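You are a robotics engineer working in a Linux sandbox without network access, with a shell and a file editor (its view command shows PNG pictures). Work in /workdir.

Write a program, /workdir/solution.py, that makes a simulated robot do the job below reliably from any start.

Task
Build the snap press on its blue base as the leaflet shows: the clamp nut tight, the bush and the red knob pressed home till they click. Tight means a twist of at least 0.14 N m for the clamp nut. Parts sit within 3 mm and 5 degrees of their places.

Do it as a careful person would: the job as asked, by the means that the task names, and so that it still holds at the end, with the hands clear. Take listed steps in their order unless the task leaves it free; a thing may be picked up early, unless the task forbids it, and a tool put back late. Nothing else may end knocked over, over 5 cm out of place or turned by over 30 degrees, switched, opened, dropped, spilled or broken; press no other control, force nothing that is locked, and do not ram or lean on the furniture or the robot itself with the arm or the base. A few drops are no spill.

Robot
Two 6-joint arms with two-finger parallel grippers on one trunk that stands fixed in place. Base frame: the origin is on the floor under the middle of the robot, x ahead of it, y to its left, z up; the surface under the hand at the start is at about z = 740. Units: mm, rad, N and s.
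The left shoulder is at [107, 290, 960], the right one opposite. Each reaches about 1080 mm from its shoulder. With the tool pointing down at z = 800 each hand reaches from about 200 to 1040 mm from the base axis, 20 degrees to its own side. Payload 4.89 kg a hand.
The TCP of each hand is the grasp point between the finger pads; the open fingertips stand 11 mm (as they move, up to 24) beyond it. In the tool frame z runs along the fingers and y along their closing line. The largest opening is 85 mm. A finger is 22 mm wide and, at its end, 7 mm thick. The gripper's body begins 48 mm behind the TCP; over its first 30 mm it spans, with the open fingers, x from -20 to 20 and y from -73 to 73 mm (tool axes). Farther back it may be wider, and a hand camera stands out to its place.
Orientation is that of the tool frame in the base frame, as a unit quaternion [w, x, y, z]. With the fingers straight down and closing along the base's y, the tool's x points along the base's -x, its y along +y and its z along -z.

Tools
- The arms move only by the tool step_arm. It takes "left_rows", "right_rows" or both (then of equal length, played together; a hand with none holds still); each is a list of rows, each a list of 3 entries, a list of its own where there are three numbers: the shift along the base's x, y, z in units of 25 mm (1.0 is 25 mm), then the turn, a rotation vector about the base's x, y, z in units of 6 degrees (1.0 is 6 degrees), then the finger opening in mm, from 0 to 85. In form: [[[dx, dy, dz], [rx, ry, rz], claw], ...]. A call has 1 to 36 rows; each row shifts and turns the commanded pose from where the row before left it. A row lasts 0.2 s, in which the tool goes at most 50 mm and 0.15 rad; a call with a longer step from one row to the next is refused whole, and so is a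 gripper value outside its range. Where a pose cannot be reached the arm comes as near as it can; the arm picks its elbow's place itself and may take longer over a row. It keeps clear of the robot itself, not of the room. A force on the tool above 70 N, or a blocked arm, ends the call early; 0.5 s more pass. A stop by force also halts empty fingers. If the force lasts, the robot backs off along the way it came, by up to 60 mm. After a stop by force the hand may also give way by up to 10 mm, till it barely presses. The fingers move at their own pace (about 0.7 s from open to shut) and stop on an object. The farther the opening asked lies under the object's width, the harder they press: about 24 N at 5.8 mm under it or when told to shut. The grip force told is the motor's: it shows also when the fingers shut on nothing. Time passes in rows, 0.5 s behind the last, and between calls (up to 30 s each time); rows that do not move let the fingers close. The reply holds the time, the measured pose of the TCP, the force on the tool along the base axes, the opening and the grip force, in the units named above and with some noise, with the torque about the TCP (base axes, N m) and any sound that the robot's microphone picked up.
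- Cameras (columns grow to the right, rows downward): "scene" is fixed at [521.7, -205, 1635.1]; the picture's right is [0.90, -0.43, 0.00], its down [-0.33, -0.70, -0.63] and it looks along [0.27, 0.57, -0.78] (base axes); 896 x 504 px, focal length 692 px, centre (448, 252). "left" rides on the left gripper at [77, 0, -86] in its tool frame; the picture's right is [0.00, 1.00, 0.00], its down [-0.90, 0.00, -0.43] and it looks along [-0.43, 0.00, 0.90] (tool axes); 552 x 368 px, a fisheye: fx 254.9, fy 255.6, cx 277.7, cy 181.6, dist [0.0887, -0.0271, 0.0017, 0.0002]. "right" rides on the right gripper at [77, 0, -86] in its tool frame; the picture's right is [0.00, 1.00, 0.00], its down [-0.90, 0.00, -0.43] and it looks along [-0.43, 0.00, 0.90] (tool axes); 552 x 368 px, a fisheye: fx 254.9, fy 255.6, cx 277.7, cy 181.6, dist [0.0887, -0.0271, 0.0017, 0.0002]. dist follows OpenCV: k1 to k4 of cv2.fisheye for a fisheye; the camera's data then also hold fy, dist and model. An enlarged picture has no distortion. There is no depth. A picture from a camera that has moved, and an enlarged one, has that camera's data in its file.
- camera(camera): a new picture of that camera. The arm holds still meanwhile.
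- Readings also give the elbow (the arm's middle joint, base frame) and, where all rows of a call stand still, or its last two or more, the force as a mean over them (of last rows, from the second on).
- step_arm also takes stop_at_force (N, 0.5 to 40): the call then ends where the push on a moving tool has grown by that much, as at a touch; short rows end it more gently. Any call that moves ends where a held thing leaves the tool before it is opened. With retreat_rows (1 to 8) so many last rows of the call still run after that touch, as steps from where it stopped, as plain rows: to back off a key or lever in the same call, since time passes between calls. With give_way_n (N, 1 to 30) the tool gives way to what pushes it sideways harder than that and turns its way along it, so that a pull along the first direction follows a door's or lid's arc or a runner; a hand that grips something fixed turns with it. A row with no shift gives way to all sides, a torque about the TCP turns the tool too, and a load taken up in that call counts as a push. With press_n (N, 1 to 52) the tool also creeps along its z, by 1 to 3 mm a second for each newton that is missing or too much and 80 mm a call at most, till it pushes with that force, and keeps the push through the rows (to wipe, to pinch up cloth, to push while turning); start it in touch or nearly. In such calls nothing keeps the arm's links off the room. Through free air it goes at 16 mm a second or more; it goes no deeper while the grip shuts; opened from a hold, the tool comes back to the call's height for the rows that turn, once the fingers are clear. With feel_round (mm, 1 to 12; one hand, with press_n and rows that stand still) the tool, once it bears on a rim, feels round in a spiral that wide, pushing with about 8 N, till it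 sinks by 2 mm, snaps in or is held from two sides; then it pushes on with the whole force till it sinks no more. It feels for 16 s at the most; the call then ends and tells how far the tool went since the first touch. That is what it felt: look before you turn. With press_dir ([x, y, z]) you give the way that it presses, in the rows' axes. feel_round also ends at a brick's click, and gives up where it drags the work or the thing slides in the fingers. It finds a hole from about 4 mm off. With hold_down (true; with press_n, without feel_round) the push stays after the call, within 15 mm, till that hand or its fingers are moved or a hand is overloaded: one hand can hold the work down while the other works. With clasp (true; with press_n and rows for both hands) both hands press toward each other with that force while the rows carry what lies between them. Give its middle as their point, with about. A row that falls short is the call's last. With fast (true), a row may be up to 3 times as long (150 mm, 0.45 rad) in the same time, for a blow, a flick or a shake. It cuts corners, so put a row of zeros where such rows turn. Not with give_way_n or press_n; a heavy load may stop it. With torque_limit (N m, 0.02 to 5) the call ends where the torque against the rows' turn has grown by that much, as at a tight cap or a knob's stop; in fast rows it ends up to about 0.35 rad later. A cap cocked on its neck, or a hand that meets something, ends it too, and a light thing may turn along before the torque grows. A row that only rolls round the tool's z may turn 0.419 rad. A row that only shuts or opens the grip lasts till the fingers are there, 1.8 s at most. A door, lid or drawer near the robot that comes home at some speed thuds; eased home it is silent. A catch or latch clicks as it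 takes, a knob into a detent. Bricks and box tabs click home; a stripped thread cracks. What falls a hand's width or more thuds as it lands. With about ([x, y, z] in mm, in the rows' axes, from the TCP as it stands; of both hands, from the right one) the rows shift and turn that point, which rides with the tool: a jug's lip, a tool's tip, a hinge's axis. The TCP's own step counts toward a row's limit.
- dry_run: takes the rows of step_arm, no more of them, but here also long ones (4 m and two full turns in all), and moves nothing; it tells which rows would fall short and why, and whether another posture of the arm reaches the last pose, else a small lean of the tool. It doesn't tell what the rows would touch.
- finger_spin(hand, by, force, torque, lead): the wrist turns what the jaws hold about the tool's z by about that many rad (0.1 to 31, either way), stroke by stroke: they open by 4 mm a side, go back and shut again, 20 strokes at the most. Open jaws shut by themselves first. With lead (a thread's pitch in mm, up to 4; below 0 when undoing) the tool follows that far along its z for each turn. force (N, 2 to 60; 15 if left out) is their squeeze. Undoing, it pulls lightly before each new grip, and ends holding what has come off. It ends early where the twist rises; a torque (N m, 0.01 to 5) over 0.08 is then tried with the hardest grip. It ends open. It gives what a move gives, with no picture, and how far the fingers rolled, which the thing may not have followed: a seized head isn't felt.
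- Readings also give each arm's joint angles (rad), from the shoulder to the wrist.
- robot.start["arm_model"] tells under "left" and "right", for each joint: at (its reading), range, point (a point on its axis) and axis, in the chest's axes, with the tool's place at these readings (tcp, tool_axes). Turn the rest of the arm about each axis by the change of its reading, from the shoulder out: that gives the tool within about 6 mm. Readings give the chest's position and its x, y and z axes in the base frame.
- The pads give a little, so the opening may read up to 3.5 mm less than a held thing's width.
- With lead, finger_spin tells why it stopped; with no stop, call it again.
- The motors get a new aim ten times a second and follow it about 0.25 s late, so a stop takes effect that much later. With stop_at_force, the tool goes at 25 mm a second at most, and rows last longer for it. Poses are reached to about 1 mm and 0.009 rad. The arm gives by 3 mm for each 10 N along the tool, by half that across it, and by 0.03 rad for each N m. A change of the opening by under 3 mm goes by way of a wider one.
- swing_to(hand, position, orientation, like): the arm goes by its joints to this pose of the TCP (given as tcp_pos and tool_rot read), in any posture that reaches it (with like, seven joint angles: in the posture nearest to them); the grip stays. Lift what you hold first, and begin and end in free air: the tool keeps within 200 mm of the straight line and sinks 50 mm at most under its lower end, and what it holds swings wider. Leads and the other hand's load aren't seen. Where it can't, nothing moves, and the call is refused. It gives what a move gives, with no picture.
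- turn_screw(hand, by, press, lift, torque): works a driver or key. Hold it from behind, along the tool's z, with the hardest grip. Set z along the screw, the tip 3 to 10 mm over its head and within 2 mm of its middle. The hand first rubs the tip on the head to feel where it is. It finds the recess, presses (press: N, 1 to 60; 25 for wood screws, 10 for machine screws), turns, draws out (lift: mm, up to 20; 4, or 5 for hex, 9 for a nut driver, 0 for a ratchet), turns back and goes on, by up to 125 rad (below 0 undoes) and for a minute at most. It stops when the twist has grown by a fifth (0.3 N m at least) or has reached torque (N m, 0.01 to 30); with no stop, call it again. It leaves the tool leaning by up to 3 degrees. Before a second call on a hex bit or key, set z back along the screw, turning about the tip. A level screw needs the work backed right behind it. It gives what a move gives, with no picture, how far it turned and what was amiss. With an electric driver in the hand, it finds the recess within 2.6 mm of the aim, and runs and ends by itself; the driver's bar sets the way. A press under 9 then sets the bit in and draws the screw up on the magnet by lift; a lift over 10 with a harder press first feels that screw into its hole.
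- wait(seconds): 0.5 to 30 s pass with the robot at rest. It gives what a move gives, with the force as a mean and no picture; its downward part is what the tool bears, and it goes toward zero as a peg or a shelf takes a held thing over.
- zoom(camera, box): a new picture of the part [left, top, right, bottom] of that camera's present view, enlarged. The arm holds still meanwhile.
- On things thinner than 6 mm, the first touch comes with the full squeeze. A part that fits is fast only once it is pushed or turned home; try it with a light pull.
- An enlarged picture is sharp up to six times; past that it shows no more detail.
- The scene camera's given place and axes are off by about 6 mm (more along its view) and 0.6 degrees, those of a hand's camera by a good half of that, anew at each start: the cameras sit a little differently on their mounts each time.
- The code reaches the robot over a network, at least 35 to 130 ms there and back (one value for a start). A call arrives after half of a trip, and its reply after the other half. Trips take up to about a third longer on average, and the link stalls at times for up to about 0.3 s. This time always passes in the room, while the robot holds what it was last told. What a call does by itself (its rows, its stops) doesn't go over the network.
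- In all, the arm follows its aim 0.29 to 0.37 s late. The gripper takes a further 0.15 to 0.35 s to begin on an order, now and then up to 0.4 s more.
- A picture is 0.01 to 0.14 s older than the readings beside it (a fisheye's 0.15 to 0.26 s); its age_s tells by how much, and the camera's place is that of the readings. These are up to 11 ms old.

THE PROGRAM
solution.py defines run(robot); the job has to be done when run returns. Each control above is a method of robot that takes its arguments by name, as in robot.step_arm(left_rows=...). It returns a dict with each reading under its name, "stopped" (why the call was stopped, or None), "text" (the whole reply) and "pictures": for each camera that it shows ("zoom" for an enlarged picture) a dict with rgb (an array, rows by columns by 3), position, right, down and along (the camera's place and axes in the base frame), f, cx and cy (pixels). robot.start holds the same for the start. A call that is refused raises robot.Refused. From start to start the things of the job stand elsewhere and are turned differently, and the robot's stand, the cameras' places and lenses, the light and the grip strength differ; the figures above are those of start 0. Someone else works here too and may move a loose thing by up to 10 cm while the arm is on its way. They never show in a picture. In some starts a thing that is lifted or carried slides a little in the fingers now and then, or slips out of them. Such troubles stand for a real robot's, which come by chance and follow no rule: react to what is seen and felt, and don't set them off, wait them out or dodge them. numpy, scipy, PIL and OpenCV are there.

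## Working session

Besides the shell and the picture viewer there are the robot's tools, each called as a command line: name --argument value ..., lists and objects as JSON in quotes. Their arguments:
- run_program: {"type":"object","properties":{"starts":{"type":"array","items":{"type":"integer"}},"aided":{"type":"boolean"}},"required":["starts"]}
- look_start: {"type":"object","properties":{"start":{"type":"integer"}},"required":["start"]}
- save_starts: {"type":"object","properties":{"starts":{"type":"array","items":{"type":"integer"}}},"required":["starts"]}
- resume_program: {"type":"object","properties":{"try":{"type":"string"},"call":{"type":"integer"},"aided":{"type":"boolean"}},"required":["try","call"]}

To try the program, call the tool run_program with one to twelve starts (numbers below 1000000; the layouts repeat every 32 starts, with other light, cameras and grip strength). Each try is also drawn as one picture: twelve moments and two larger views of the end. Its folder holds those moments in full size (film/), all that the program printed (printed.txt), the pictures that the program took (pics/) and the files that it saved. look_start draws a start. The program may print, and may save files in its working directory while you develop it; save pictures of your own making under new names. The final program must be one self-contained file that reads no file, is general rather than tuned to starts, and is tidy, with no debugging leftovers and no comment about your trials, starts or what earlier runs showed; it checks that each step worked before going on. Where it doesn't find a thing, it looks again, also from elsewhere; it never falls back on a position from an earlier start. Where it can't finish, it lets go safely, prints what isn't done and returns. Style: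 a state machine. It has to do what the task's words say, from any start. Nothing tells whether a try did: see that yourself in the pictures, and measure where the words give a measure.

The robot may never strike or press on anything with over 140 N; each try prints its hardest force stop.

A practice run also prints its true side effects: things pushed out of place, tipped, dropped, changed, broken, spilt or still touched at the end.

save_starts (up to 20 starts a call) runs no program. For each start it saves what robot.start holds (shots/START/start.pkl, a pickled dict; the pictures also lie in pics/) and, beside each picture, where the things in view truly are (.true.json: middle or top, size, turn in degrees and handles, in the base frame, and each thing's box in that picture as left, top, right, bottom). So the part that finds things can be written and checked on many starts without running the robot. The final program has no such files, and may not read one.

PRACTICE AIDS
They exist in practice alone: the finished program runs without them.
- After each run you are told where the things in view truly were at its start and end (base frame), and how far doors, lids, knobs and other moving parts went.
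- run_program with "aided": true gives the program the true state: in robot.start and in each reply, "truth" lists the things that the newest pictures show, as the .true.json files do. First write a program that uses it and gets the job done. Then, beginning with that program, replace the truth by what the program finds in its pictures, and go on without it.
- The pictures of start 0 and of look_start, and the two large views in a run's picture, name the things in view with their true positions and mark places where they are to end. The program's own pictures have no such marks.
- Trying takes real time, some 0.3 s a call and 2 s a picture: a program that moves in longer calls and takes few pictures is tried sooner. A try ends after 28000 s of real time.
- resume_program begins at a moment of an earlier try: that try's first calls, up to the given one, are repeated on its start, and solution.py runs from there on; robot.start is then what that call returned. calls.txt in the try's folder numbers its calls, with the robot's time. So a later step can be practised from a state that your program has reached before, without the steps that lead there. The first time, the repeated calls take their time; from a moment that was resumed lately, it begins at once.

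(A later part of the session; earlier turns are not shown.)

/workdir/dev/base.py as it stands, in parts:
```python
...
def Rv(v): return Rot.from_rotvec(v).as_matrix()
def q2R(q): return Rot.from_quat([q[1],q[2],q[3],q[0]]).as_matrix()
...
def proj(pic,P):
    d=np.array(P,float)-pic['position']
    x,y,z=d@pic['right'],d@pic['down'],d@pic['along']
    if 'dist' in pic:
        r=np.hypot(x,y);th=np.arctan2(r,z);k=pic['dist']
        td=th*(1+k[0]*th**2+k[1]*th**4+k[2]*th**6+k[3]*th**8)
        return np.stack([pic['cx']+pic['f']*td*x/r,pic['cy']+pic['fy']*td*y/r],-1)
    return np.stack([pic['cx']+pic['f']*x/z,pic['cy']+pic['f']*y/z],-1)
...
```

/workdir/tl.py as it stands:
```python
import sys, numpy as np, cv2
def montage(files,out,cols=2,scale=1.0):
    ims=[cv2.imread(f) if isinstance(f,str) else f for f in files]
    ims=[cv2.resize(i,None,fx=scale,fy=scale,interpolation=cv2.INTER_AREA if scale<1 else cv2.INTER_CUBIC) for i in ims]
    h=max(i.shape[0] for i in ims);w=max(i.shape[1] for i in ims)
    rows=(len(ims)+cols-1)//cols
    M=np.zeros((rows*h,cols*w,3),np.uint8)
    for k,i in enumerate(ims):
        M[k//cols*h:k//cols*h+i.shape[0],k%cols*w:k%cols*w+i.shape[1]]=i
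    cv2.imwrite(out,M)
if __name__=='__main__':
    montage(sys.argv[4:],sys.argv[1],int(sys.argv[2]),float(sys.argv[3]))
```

View /tmp/m.png

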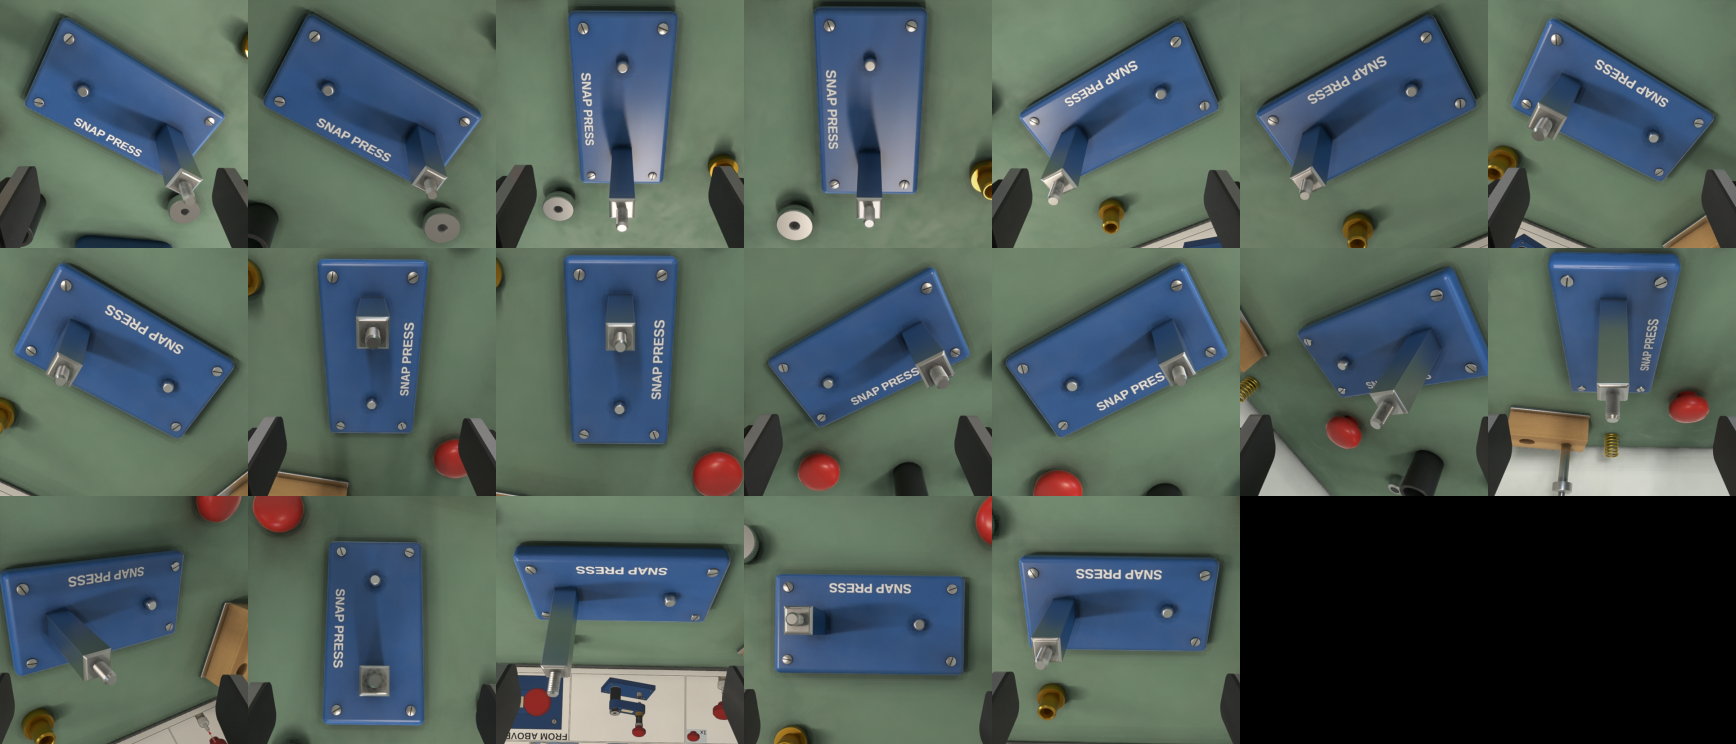

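```bash
cd /workdir; cat > dev/ba2.py <<'E'
import sys; sys.path.insert(0,'dev')
from base import *
from scipy.optimize import least_squares
from scipy.ndimage import map_coordinates
np.set_printoptions(suppress=True,precision=3,linewidth=170)
log=pickle.load(open('runs/012_start33/log.pkl','rb'))
V=[(l,r['pictures']['zoom']) for t,r,l in log]
for r,p in V:
    R=q2R(r['left_tool_rot']); t=np.array(r['left_tcp_pos'])
    C=np.stack([p['right'],p['down'],p['along']],1)
    print(np.round(R.T@(p['position']-t),2),np.round(np.degrees(Rot.from_matrix(R.T@C).as_rotvec()),2),p['f'])
S=np.array([[677.3+a*29.5,307.2+b*67,756.3] for a,b in((-1,-1),(-1,1),(1,1),(1,-1))]+[[677.3,347.2,763]])
def fit(pic,c,rad):
    im=pic['rgb'].astype(float); b=cv2.GaussianBlur((im[...,2]-im[...,0]),(0,0),0.8)
    a=np.linspace(0,2*np.pi,48,endpoint=False); D=np.stack([np.cos(a),np.sin(a),0*a],1)
    def samp(P):
        uv=proj(pic,P); return map_coordinates(b,[uv[...,1],uv[...,0]],order=1,mode='nearest')
    g=np.arange(-7,7.1,.35); G=np.stack(np.meshgrid(g,g,[0.]),-1).reshape(-1,3)+c
    sc=np.median(samp(G[:,None]+D*5.)-samp(G[:,None]+D*3.),1); c=G[sc.argmax()]
    for it in range(3):
        rr=np.arange(2.8,5.4,.05); pr=samp(c+D[:,None]*rr[None,:,None]); gr=np.gradient(pr,axis=1)
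        k=gr.argmax(1); pts=c[:2]+D[:,:2]*rr[k][:,None]
        f=least_squares(lambda x:np.linalg.norm(pts-x[:2],axis=1)-x[2],[*c[:2],rad],loss='cauchy',f_scale=.1)
        c=np.array([*f.x[:2],c[2]])
    return c,f.x[2],np.median(abs(f.fun))
obs=[]
for i,(r,p) in enumerate(V):
    for j in range(4):
        c,rad,e=fit(p,S[j],4); d=p['position']-c
        if e<0.14 and 3.9<rad<4.35 and d[2]/np.linalg.norm(d)>0.75: obs.append((i,j,proj(p,c)))
print(len(obs))
def cor(i,x):
    r,p=V[i]
    C=np.stack([p['right'],p['down'],p['along']],1); C2=C@Rv(x[3:6]); pos=p['position']+C@x[:3]
    t=np.array(r['left_tcp_pos']); W=Rv([x[7],x[8],0]); pos=t+W@(pos-t); C2=W@C2
    return dict(p,position=pos,right=C2[:,0],down=C2[:,1],along=C2[:,2],f=p['f']*(1+x[6]))
def res(x,w):
    P=x[9:].reshape(4,3); cs=[cor(i,x) for i in range(len(V))]
    return np.concatenate([proj(cs[i],P[j])-uv for i,j,uv in obs]+[x[6:9]*w])
for w in ([1e6]*3,[1,1e6,1e6],[1e6,1,1],[1,1,1]):
    f=least_squares(res,np.r_[np.zeros(9),S[:4].ravel()],args=(np.array(w),),loss='soft_l1',f_scale=.5,x_scale=np.r_[[1]*3,[.003]*6,[1]*12])
    P=f.x[9:].reshape(4,3)
    print(f.x[:3],np.degrees(f.x[3:6]),'f',f.x[6].round(4),np.degrees(f.x[7:9]),P.mean(0),'rms',np.sqrt(np.mean(f.fun**2)).round(3),np.array([np.linalg.norm(P[k]-P[k-1]) for k in range(4)]))
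    if w[0]>1 and w[1]>1:
        E=f.fun[:-3].reshape(-1,2); pickle.dump([cor(i,f.x) for i in range(len(V))],open('/tmp/pv33.pkl','wb'))
        print([ (i,np.round(np.mean([e for e,o in zip(E,obs) if o[0]==i],0),1).tolist()) for i in sorted({o[0] for o in obs})])
E
python3 dev/ba2.py
```

```text
[ 77.76   0.32 -85.51] [-19.96 -20.05  88.4 ] 567.5
[ 77.98   0.34 -85.31] [-19.94 -20.07  88.39] 1011.5
[ 77.1    1.34 -85.4 ] [-19.91 -19.95  88.52] 567.2
[ 77.01   0.92 -85.2 ] [-19.89 -19.92  88.38] 1012.5
[ 76.13   0.75 -85.45] [-19.97 -19.93  88.35] 566.1
[ 76.05   0.8  -85.25] [-19.93 -19.92  88.35] 1012.5
[ 75.96  -0.07 -85.45] [-20.03 -19.97  88.41] 566.4
[ 76.06  -0.24 -85.35] [-20.   -19.96  88.42] 1009.8
[ 76.42  -1.31 -85.43] [-20.03 -19.99  88.45] 566.1
[ 76.64  -1.52 -85.48] [-20.12 -20.05  88.34] 1011.5
[ 77.56  -0.84 -85.71] [-20.06 -20.14  88.46] 567.2
[ 77.6   -0.9  -85.21] [-20.08 -20.09  88.37] 1011.5
[ 77.86  -0.55 -85.4 ] [-19.92 -20.04  88.34] 663.1
[ 77.16  -0.94 -85.47] [-20.07 -20.08  88.38] 663.5
[ 75.64  -0.46 -85.24] [-20.07 -19.88  88.4 ] 663.1
[ 76.76   1.15 -85.31] [-20.05 -19.97  88.51] 659.7
[ 76.01   0.11 -84.76] [-20.01 -19.97  88.44] 663.9
[ 75.52   0.32 -85.96] [-19.99 -19.95  88.41] 723.5
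[ 76.     0.46 -85.3 ] [-20.11 -19.92  88.44] 664.6
54
[-1.385  0.045 -3.628] [ 0.017  0.163 -0.447] f 0.0 [-0. -0.] [677.956 307.617 756.181] rms 0.386 [ 60.21  136.278  60.137 136.352]
[(0, [-0.7, -0.4]), (1, [-0.3, -0.1]), (2, [-0.3, -0.5]), (3, [0.1, 0.2]), (4, [0.3, -0.1]), (5, [0.1, 0.8]), (6, [0.1, 0.4]), (7, [-0.1, 0.5]), (8, [0.7, 0.3]), (9, [0.4, -0.5]), (10, [0.3, -0.1]), (11, [0.1, -0.5]), (12, [-0.0, 1.2]), (13, [-0.1, -0.3]), (14, [0.3, -0.3]), (15, [-0.2, 0.1]), (17, [-0.3, 0.0]), (18, [-0.3, -0.0])]
[-1.386  0.044 -3.615] [ 0.018  0.163 -0.44 ] f 0.0009 [-0. -0.] [677.956 307.617 756.18 ] rms 0.386 [ 60.155 136.153  60.081 136.225]
[-1.423  0.023 -3.496] [ 0.008  0.172 -0.48 ] f 0.0 [-0.057 -0.062] [678.144 307.44  756.211] rms 0.343 [ 60.168 136.177  60.1   136.246]
[-1.422  0.02  -3.44 ] [ 0.015  0.17  -0.456] f 0.003 [-0.057 -0.064] [678.147 307.44  756.205] rms 0.344 [ 59.986 135.765  59.918 135.83 ]
```

```bash
mkdir -p /workdir/src; cd /workdir/src; cat > 00_head.py <<'E'
"""Builds the snap press with the left hand, as the leaflet shows.

The hand camera is calibrated on the blue base, parts are found by fitting their outlines to
enlarged pictures, grasps and paths are checked against a model of the room, and a state
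machine takes the leaflet's steps in order and checks each one. Units: mm, rad, N.
"""
import math
from dataclasses import dataclass, field

import cv2
import numpy as np
from scipy.ndimage import map_coordinates
from scipy.optimize import least_squares
from scipy.spatial.transform import Rotation

# --------------------------------------------------------------------------- geometry

X, Y, Z = np.eye(3)
DEG = math.pi / 180
DOWN = np.diag([-1.0, 1.0, -1.0])


def rotation(vector):
    return Rotation.from_rotvec(vector).as_matrix()


def rotvec(matrix):
    return Rotation.from_matrix(matrix).as_rotvec()


def frame(place=(0, 0, 0), axes=np.eye(3)):
    """Homogeneous transforms; places and axes may be stacks."""
    place, axes = np.asarray(place, float), np.asarray(axes, float)
    out = np.zeros(np.broadcast_shapes(place.shape[:-1], axes.shape[:-2]) + (4, 4))
    out[..., :3, :3], out[..., :3, 3], out[..., 3, 3] = axes, place, 1
    return out


def spin(angle):
    return frame(axes=rotation(np.multiply.outer(angle, Z)))


def moved(pose, shift):
    return frame(pose[..., :3, 3] + shift, pose[..., :3, :3])


def inverse(pose):
    return np.linalg.inv(pose)


def apply(pose, points):
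    return points @ np.swapaxes(pose[..., :3, :3], -1, -2) + pose[..., None, :3, 3]


def point(pose, local):
    return pose[..., :3, :3] @ np.asarray(local, float) + pose[..., :3, 3]


def length(vectors):
    return np.linalg.norm(vectors, axis=-1)


def unit(vectors):
    return vectors / np.maximum(length(vectors), 1e-9)[..., None]


def wrap(angle):
    return (angle + math.pi) % math.tau - math.pi


def angle_between(a, b):
    return np.arccos(np.clip(np.sum(a * b, -1), -1, 1))


def heading(vector):
    return math.atan2(vector[1], vector[0])


def circle(count):
    return np.arange(count) * math.tau / count


def tool_axes(yaw, lean=(0, 0)):
    """A downward tool, turned by yaw, its tip then leant toward the given horizontal vector."""
    return rotation([lean[1], -lean[0], 0]) @ rotation(yaw * Z) @ DOWN


def yaw_and_lean(axes):
    along = axes[:, 2]
    lean = unit(along[:2]) * angle_between(along, -Z)
    return heading(rotation([-lean[1], lean[0], 0]) @ -axes[:, 0]), lean


E
cat > 10_shapes.py <<'E'
# --------------------------------------------------------------------------- the kit


def loop(half, corner, height, at=(0, 0)):
    """A level rounded rectangle; a circle where its corner radius equals its half sizes."""
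    angles = (np.arange(4)[:, None] + np.linspace(0, 1, 10)) * math.pi / 2
    sides = np.array([[1, 1], [-1, 1], [-1, -1], [1, -1]])[:, None]
    plan = sides * (np.array(half) - corner) + corner * np.stack([np.cos(angles), np.sin(angles)], -1)
    return np.column_stack([plan.reshape(-1, 2) + at, np.full(angles.size, height)])


def ring(radius, height, at=(0, 0)):
    return loop((radius, radius), radius, height, at)


@dataclass
class Piece:
    """A convex piece: a rounded rectangle drawn up through (inset, height) pairs.

    Its top and bottom marks are the edges and prints on those faces.
    """
    half: tuple
    corner: float
    profile: list
    top: list = field(default_factory=list)
    bottom: list = field(default_factory=list)
    at: tuple = (0, 0)
    outlined: bool = True

    def __post_init__(self):
        self.points = np.vstack([loop(np.array(self.half) - inset, max(self.corner - inset, 0), h, self.at)
                                 for inset, h in self.profile])
        low, high = self.profile[0][1], self.profile[-1][1]
        self.middle = np.array([*self.at, (low + high) / 2])
        self.core = np.array([self.half[0] - self.corner, self.half[1] - self.corner, (high - low) / 2])

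    def distance(self, points):
        """Signed distance of points, in the part's frame, from the piece's upright hull."""
        x, y, z = np.moveaxis(np.abs(points - self.middle) - self.core, -1, 0)
        flat = np.hypot(np.maximum(x, 0), np.maximum(y, 0)) + np.minimum(np.maximum(x, y), 0) - self.corner
        return np.hypot(np.maximum(flat, 0), np.maximum(z, 0)) + np.minimum(np.maximum(flat, z), 0)


def turned(profile, **more):
    """A round piece from (radius, height) pairs."""
    radius = max(r for r, _ in profile)
    return Piece((radius, radius), radius, [(radius - r, h) for r, h in profile], **more)


@dataclass(eq=False)
class Shape:
    """A part in its own frame: the origin under its middle, z up as it is built in."""
    name: str
    colour: str
    pieces: list
    rests: tuple = (0,)       # tilts of its axis, in degrees, in which it lies still
    width: float = 0          # across the jaws
    band: tuple = (0, 0)      # heights between which the jaws take it
    is_round: bool = True
    reversible: bool = False  # the same either way up

    def __post_init__(self):
        self.points = np.vstack([piece.points for piece in self.pieces])
        self.height = self.points[:, 2].max()
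        self.middle = np.array([0, 0, self.height / 2])
        self.reach = length(self.points - self.middle).max()

    def distance(self, points):
        return np.min([piece.distance(points) for piece in self.pieces], axis=0)

    def resting(self, xy, floor, yaw, tilt):
        """Its pose when it lies on a floor with its middle over xy."""
        axes = rotation(yaw * Z) @ rotation(tilt * DEG * Y)
        middle = axes @ self.middle
        return frame([xy[0] - middle[0], xy[1] - middle[1], floor - (self.points @ axes[2]).min()], axes)


PLATE_TOP = 16.0
COLUMN_AT, PIN_AT = (-45.0, 0.0), (40.0, 0.0)
SQUARE_AT, BORE_AT = (-42.5, 0.0), (42.5, 0.0)
FLANGE_FOOT, COLLAR_FOOT = 21.0, 78.0
RAM_AT = (-25.0, 0.0, 4.0)

SCREWS = [ring(4.1, PLATE_TOP + 0.2, (x, y)) for x in (-68, 68) for y in (-30, 30)]
BASE = Shape("base", "blue", is_round=False, pieces=[
    Piece((76, 38), 3, [(0, 0), (0, 13), (0.9, 15.1), (3, PLATE_TOP)], top=SCREWS),
    turned([(4, PLATE_TOP), (4, 22), (3, 23)], at=PIN_AT, top=[ring(3, 23, PIN_AT)]),
    Piece((9.5, 9.5), 0, [(0, PLATE_TOP), (0, 84), (2, 86)], at=COLUMN_AT,
          top=[loop((7.5, 7.5), 0, 86, COLUMN_AT)]),
    turned([(4, 86), (4, 100), (3, 101)], at=COLUMN_AT, top=[ring(3, 101, COLUMN_AT)])])
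DIE = Shape("lower die", "steel", rests=(0, 90, 180), width=20, band=(0, 14.5), pieces=[
    turned([(10, 0), (10, 14.5), (8.5, 16)], top=[ring(10, 14.5), ring(8.5, 16), ring(6, 16)],
           bottom=[ring(10, 0), ring(4.5, 0)])])
SPACER = Shape("column spacer", "black", rests=(0, 90), width=35, band=(24, 45), reversible=True, pieces=[
    turned([(16.5, 0), (17.5, 1), (17.5, 45), (16.5, 46)], top=[ring(17.5, 45), ring(13.8, 45.5)],
           bottom=[ring(17.5, 1), ring(13.8, 0.5)])])
HEAD_EDGES = [(61.5, 19, 19, (0, 0)), (10, 10, 0, SQUARE_AT), (9, 9, 9, BORE_AT)]
HEAD = Shape("press head", "blue", width=38, band=(0, 26), is_round=False, pieces=[
    Piece((61.5, 19), 19, [(0, 0), (0, 26)],
          top=[loop((a, b), r, 26, at) for a, b, r, at in HEAD_EDGES + [(20, 10, 0, (0, 0))]],
          bottom=[loop((a, b), r, 0, at) for a, b, r, at in HEAD_EDGES])])
NUT = Shape("clamp nut", "steel", rests=(0, 90), width=34, band=(1, 15), reversible=True, pieces=[
    turned([(16, 0), (17, 1), (17, 15), (16, 16)], top=[ring(16, 16), ring(4.8, 16)],
           bottom=[ring(16, 0), ring(4.8, 0)])])
BUSH = Shape("guide bush", "gold", rests=(0, 74, 180), width=28, band=(FLANGE_FOOT, 28.5), pieces=[
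    turned([(8, 0), (8.9, 1), (8.9, FLANGE_FOOT)], bottom=[ring(8, 0), ring(6.3, 0)]),
    turned([(14, FLANGE_FOOT), (14, 28.4), (13.4, 29)], top=[ring(13.7, 28.7), ring(6.8, 29)],
           bottom=[ring(14, FLANGE_FOOT)])])
SPRING = Shape("return spring", "gold", rests=(0, 90), width=22, band=(10, 30), reversible=True, pieces=[
    turned([(11, 1), (11, 29)], top=[ring(8.6, 29)], bottom=[ring(8.6, 1)])])
RAM = Shape("press ram", "steel", rests=(86,), width=24, band=(COLLAR_FOOT, 88), pieces=[
    turned([(5, 0), (6, 1), (6, COLLAR_FOOT)]),
    turned([(12, COLLAR_FOOT), (12, 87), (11, 88)], top=[ring(11.5, 87.5)], bottom=[ring(12, COLLAR_FOOT)]),
    turned([(4, 88), (4, 101), (3, 102)], top=[ring(3, 102)])])
CAP = [(22 * math.cos(a), 19 + 10 * math.sin(a)) for a in np.linspace(-1.0, 1.45, 12)]
KNOB = Shape("palm knob", "red", rests=(0, 48, 180), width=44, band=(16, 22), pieces=[
    turned([(10, 0), (10, CAP[0][1])], bottom=[ring(10, 0), ring(4.2, 0)]),
    turned(CAP)])
BLOCK = Shape("ram block", "wood", is_round=False, pieces=[
    Piece((50, 30), 1, [(0, 0), (0, 4)]),
    Piece((50, 18), 0, [(0, 4), (0, 34)], top=[loop((50, 18), 0, 34), ring(9.5, 34, (25, 0))])])


E
cat > 20_vision.py <<'E'
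# --------------------------------------------------------------------------- pictures

SIGHT_STEPS = np.array([0.8, 2, 4, 7, 11, 16, 22, 29, 37, 47, 59, 73, 90, 110])
CHROMA_GAIN = 2.0
EDGE_FLOOR = 0.12  # per mm: the slope of tone that counts as half an edge


class View:
    """One picture with its camera, a pinhole or a fisheye."""

    def __init__(self, picture):
        self.rgb = picture["rgb"]
        self.told = frame(picture["position"], np.column_stack([picture[k] for k in ("right", "down", "along")]))
        self.pose = self.told
        self.focal = np.array([picture["f"], picture.get("fy", picture["f"])], float)
        self.centre = np.array([picture["cx"], picture["cy"]], float)
        self.dist = picture.get("dist")
        self.size = np.array(self.rgb.shape[1::-1])
        self.blocked = np.zeros(self.rgb.shape[:2], bool)
        logs = np.log(cv2.GaussianBlur(self.rgb.astype(np.float32), (0, 0), 0.7) + 14)
        self.tone = np.dstack([logs[..., 1], logs[..., 0] - logs[..., 1], logs[..., 2] - logs[..., 1]])
        self.slopes = {}

    @property
    def eye(self):
        return self.pose[:3, 3]

    def bend(self, angle):
        return angle * np.polyval([*self.dist[::-1], 1], angle ** 2)

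    def project(self, points):
        local = (points - self.eye) @ self.pose[:3, :3]
        if self.dist is None:
            return self.centre + self.focal * local[..., :2] / np.maximum(local[..., 2:], 1)
        angle = np.arctan2(length(local[..., :2]), local[..., 2])
        return self.centre + self.focal * unit(local[..., :2]) * self.bend(angle)[..., None]

    def rays(self, pixels):
        flat = (np.asarray(pixels, float) - self.centre) / self.focal
        if self.dist is not None:
            angles = np.linspace(0, 1.5, 200)
            flat = unit(flat) * np.tan(np.interp(length(flat), self.bend(angles), angles))[..., None]
        return unit(np.concatenate([flat, np.ones_like(flat[..., :1])], -1)) @ self.pose[:3, :3].T

    def ground(self, pixels, height):
        rays = self.rays(pixels)
        return self.eye + rays * ((height - self.eye[2]) / np.minimum(rays[..., 2], -1e-3))[..., None]

    def scale(self, place):
        """Pixels for each mm at a place."""
        if self.dist is None:
            return self.focal[0] / max((place - self.eye) @ self.pose[:3, 2], 1)
        return self.focal[0] / length(place - self.eye)

    def shows(self, pixels):
        inside = np.all((pixels > 2) & (pixels < self.size - 3), -1)
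        return inside & ~self.pick(self.blocked, pixels)

    def pick(self, image, pixels):
        at = np.clip(np.rint(pixels), 0, self.size - 1).astype(int)
        return image[at[..., 1], at[..., 0]]

    def edges(self, blur):
        """The tone's slopes as doubled-angle vectors, so that an edge's sign does not matter."""
        blur = round(max(blur, 0.6), 1)
        if blur not in self.slopes:
            smooth = cv2.GaussianBlur(self.tone * np.float32([1, CHROMA_GAIN, CHROMA_GAIN]), (0, 0), blur)
            dy, dx = np.gradient(smooth, axis=(0, 1))
            self.slopes[blur] = ((dx + 1j * dy) ** 2).sum(-1).astype(np.complex64)
        return self.slopes[blur]

    def silhouette(self, shape, pose, grow=0.0):
        mask = np.zeros(self.blocked.shape, np.uint8)
        rim = int(2 * grow * self.scale(pose[:3, 3]))
        for piece in shape.pieces:
            hull = cv2.convexHull(np.clip(self.project(apply(pose, piece.points)), -4e3, 4e3).round().astype(np.int32))
            cv2.fillConvexPoly(mask, hull, 1)
            if rim:
                cv2.polylines(mask, [hull], True, 1, rim)
        return mask > 0


def resample(points, spacing):
    """Even steps along a closed line, with the line's direction at each."""
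    closed = np.vstack([points, points[:1]])
    run = np.concatenate([[0], np.cumsum(length(np.diff(closed, axis=0)))])
    count = int(np.clip(run[-1] / spacing, 28, 110))
    steps = (np.arange(count) + 0.5) * run[-1] / count
    along = [np.column_stack([np.interp((steps + lead) % run[-1], run, column) for column in closed.T])
             for lead in (0, -0.4, 0.4)]
    return along[0], unit(along[2] - along[1])


@dataclass
class Outline:
    """Points on the edges of a part that a view should show, and their normals in the picture."""
    points: np.ndarray
    pixels: np.ndarray
    normals: np.ndarray
    marked: np.ndarray
    seen: float

    @property
    def doubled(self):
        return (self.normals[:, 0] - 1j * self.normals[:, 1]) ** 2


def outline(shape, pose, view, spacing=1.2):
    eye = point(inverse(pose), view.eye)
    found = []
    for piece in shape.pieces:
        lines = [(mark, True) for mark in piece.top if eye[2] > mark[0, 2] + 0.12 * length(eye)]
        lines += [(mark, True) for mark in piece.bottom if eye[2] < mark[0, 2] - 0.12 * length(eye)]
        if piece.outlined:
            pixels = view.project(apply(pose, piece.points)).astype(np.float32)
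            lines.append((piece.points[cv2.convexHull(pixels, returnPoints=False).ravel()], False))
        for line, marked in lines:
            points, along = resample(line, spacing)
            sight = points[:, None] + unit(eye - points)[:, None] * SIGHT_STEPS[:, None]
            free = np.ones(len(points), bool)
            for other in shape.pieces:
                if other is not piece:
                    free &= other.distance(sight).min(1) > 0
            found.append((points[free], along[free], np.full(free.sum(), marked)))
    points, along, marked = (np.concatenate(column) for column in zip(*found))
    pixels = view.project(apply(pose, points))
    normals = unit(view.project(apply(pose, points + 0.1 * along)) - pixels)[:, ::-1] * [1, -1]
    shown = view.shows(pixels)
    return Outline(points[shown], pixels[shown], normals[shown], marked[shown], shown.mean())


def firmness(slopes, scale):
    """Slopes squashed to unit length at most, so that faint and strong edges count alike."""
    return slopes / (np.abs(slopes) + (EDGE_FLOOR / scale) ** 2)


def match(view, line, scale, window):
    """For each outline point: how far along its normal the picture's edge lies, and how clear it is."""
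    slopes = view.edges(0.14 * scale)
    offsets = np.linspace(-1, 1, 21) * max(window * scale, 2.0)
    at = line.pixels[:, None] + line.normals[:, None] * offsets[:, None]
    sampled = map_coordinates(slopes, [at[..., 1], at[..., 0]], order=1, mode="nearest")
    strength = np.sqrt(np.maximum((sampled * line.doubled[:, None]).real, 0))
    inner = strength[:, 1:-1]
    peaks = inner * ((inner >= strength[:, :-2]) & (inner > strength[:, 2:]))
    best = np.argmax(np.sqrt(peaks) * np.exp(-(offsets[1:-1] / offsets[-1]) ** 2), 1)
    rows = np.arange(len(best))
    before, here, after = (strength[rows, best + k] for k in range(3))
    fine = np.clip(0.5 * (before - after) / np.minimum(before - 2 * here + after, -1e-9), -0.5, 0.5)
    clear = (firmness(sampled[rows, best + 1], scale) * line.doubled).real * (peaks[rows, best] > 0)
    return offsets[best + 1] + fine * (offsets[1] - offsets[0]), np.maximum(clear, 0)


def nudged(pose, pivot, twist):
    """The pose shifted by twist[:3] and turned by twist[3:] about a point."""
    return frame(pivot + twist[:3], rotation(twist[3:])) @ moved(pose, -pivot)


def freedoms(shifts=(), turns=()):
    """Twists that a fit may use, each as long as the error to be expected along it."""
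    return np.array([[*s, 0, 0, 0] for s in shifts] + [[0, 0, 0, *t] for t in turns], float)


def refine(shape, pose, views, twists, pivot=None, windows=(1.6, 1.3, 1.0, 0.8, 0.6, 0.5)):
    """Draws a pose onto the edges in the views, along the given twists."""
    pivot = shape.middle if pivot is None else pivot
    total = np.zeros(len(twists))
    for window in windows:
        centre = point(pose, pivot)
        rows, misses, weights = [], [], []
        for view in views:
            line, scale = outline(shape, pose, view), view.scale(centre)
            offset, clear = match(view, line, scale, window)
            points = apply(pose, line.points)
            flows = [view.project(points + 0.01 * (t[:3] + np.cross(t[3:], points - centre))) - line.pixels
                     for t in twists]
            rows.append(np.column_stack([np.sum(flow * line.normals, 1) for flow in flows]) * 100 / scale)
            misses.append(offset / scale)
            weights.append(clear)
        rows, misses, weights = np.vstack(rows), np.concatenate(misses), np.concatenate(weights)
        step = np.zeros(len(twists))
        for _ in range(4):
            robust = weights / (1 + ((misses - rows @ step) / (0.35 * window)) ** 2)
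            step = np.linalg.solve(rows.T * robust @ rows + np.eye(len(twists)), rows.T @ (robust * misses) - total)
        total += step
        pose = nudged(pose, centre, step @ twists)
    return pose


def slide(shape, pose, view, spread):
    """The best fit of the outline when only shifted, level, by up to spread; with its score."""
    centre = point(pose, shape.middle)
    line, scale = outline(shape, pose, view, spacing=2.5), view.scale(centre)
    if len(line.points) < 12:
        return -1.0, pose
    slopes = firmness(view.edges(0.5 * scale), 1.5 * scale)
    steps = np.arange(-spread, spread + 0.1, 0.7)
    shifts = np.stack(np.meshgrid(steps, steps, [0.0]), -1).reshape(-1, 3)
    shifts = shifts[length(shifts) <= spread + 0.4]
    pixels = line.pixels + (view.project(centre + shifts) - view.project(centre))[:, None]
    scores = (view.pick(slopes, pixels) * line.doubled).real.mean(1)
    return scores.max(), moved(pose, shifts[scores.argmax()])


def support(shape, pose, view):
    """The share of the outline that lies on clear edges."""
    line, scale = outline(shape, pose, view), view.scale(point(pose, shape.middle))
    if len(line.points) < 20:
        return 0.0
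    offset, clear = match(view, line, scale, 0.9)
    weights = np.where(line.marked, 1.0, 0.4 if shape.colour == "steel" else 1.0)
    return float(np.average(clear * np.exp(-(offset / (0.55 * scale + 0.3)) ** 2), weights=weights))


E
cd ..; cat > build.sh <<'E'
#!/bin/sh
cd /workdir; cat src/[0-9]*.py > dev/core.py
E
chmod +x build.sh; ./build.sh
cat > dev/vt.py <<'E'
import sys; sys.path.insert(0,'/workdir/dev'); sys.path.insert(0,'/workdir')
from core import *
import core, pickle, json, glob
from tl import montage
np.set_printoptions(suppress=True,precision=2,linewidth=170)
def load(png):
    p=json.load(open(png[:-4]+'.json')); p['rgb']=cv2.imread(png)[...,::-1].copy()
    for k in('position','right','down','along'): p[k]=np.array(p[k])
    return p
def overlay(view,items,k=2,crop=None,txt=None):
    im=cv2.resize(view.rgb[...,::-1],None,fx=k,fy=k,interpolation=cv2.INTER_CUBIC)
    for shape,pose in items:
        l=outline(shape,pose,view)
        for p,m in zip(l.pixels,l.marked): cv2.circle(im,tuple(int(v) for v in ((p+.5)*k-.5)*16),16,(0,0,255) if m else (255,0,255),-1,cv2.LINE_AA,4)
    if crop:
        shape,pose=items[0]; c=view.project(point(pose,shape.middle))*k; h=crop*view.scale(point(pose,shape.middle))*k
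        im=cv2.warpAffine(im,np.array([[1,0,h-c[0]],[0,1,h-c[1]]])*200/h,(400,400),flags=cv2.INTER_AREA)
    if txt: cv2.putText(im,txt,(3,14),0,.45,(0,255,255))
    return im
E
cat > dev/t1.py <<'E'
from vt import *
P='/workdir/runs/003_start0/pics/'
out=[]
for f,s,c,yaw in (('008',DIE,(730,384),0),('012',SPACER,(912,224),0),('017',HEAD,(957,95),94),('021',SPRING,(810,91),0),('031',NUT,(680,203),0),('036',BUSH,(851,209),0),('040',KNOB,(612,199),0),('026',BLOCK,(828,510),-29),('026',RAM,(807,522),0)):
    v=View(load(P+f+'_zoom.png'))
    T=s.resting(c,740 if s is not RAM else 744,yaw*DEG,0)
    sc,T=slide(s,T,v,10); T=refine(s,T,[v],freedoms([5*X,5*Y,5*Z],[] if s.is_round else [.1*Z]))
    print(s.name,round(sc,2),T[:3,3],round(support(s,T,v),2))
    out.append(overlay(v,[(s,T)],1))
montage(out,'/tmp/m.png',3,1)
E
python3 dev/t1.py
```

```text
lower die 0.79 [731.73 387.57 736.62] 0.77
column spacer 0.76 [914.65 226.82 734.45] 0.86
press head 0.7 [960.34  97.7  732.36] 0.7
return spring 0.79 [813.3   94.37 732.87] 0.6
clamp nut 0.73 [682.65 206.04 734.51] 0.77
guide bush 0.89 [852.25 212.19 735.93] 0.83
palm knob 0.99 [612.13 202.3  736.95] 0.82
ram block 0.47 [831.11 513.47 738.95] 0.45
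press ram 0.48 [808.28 523.98 740.09] 0.61
```

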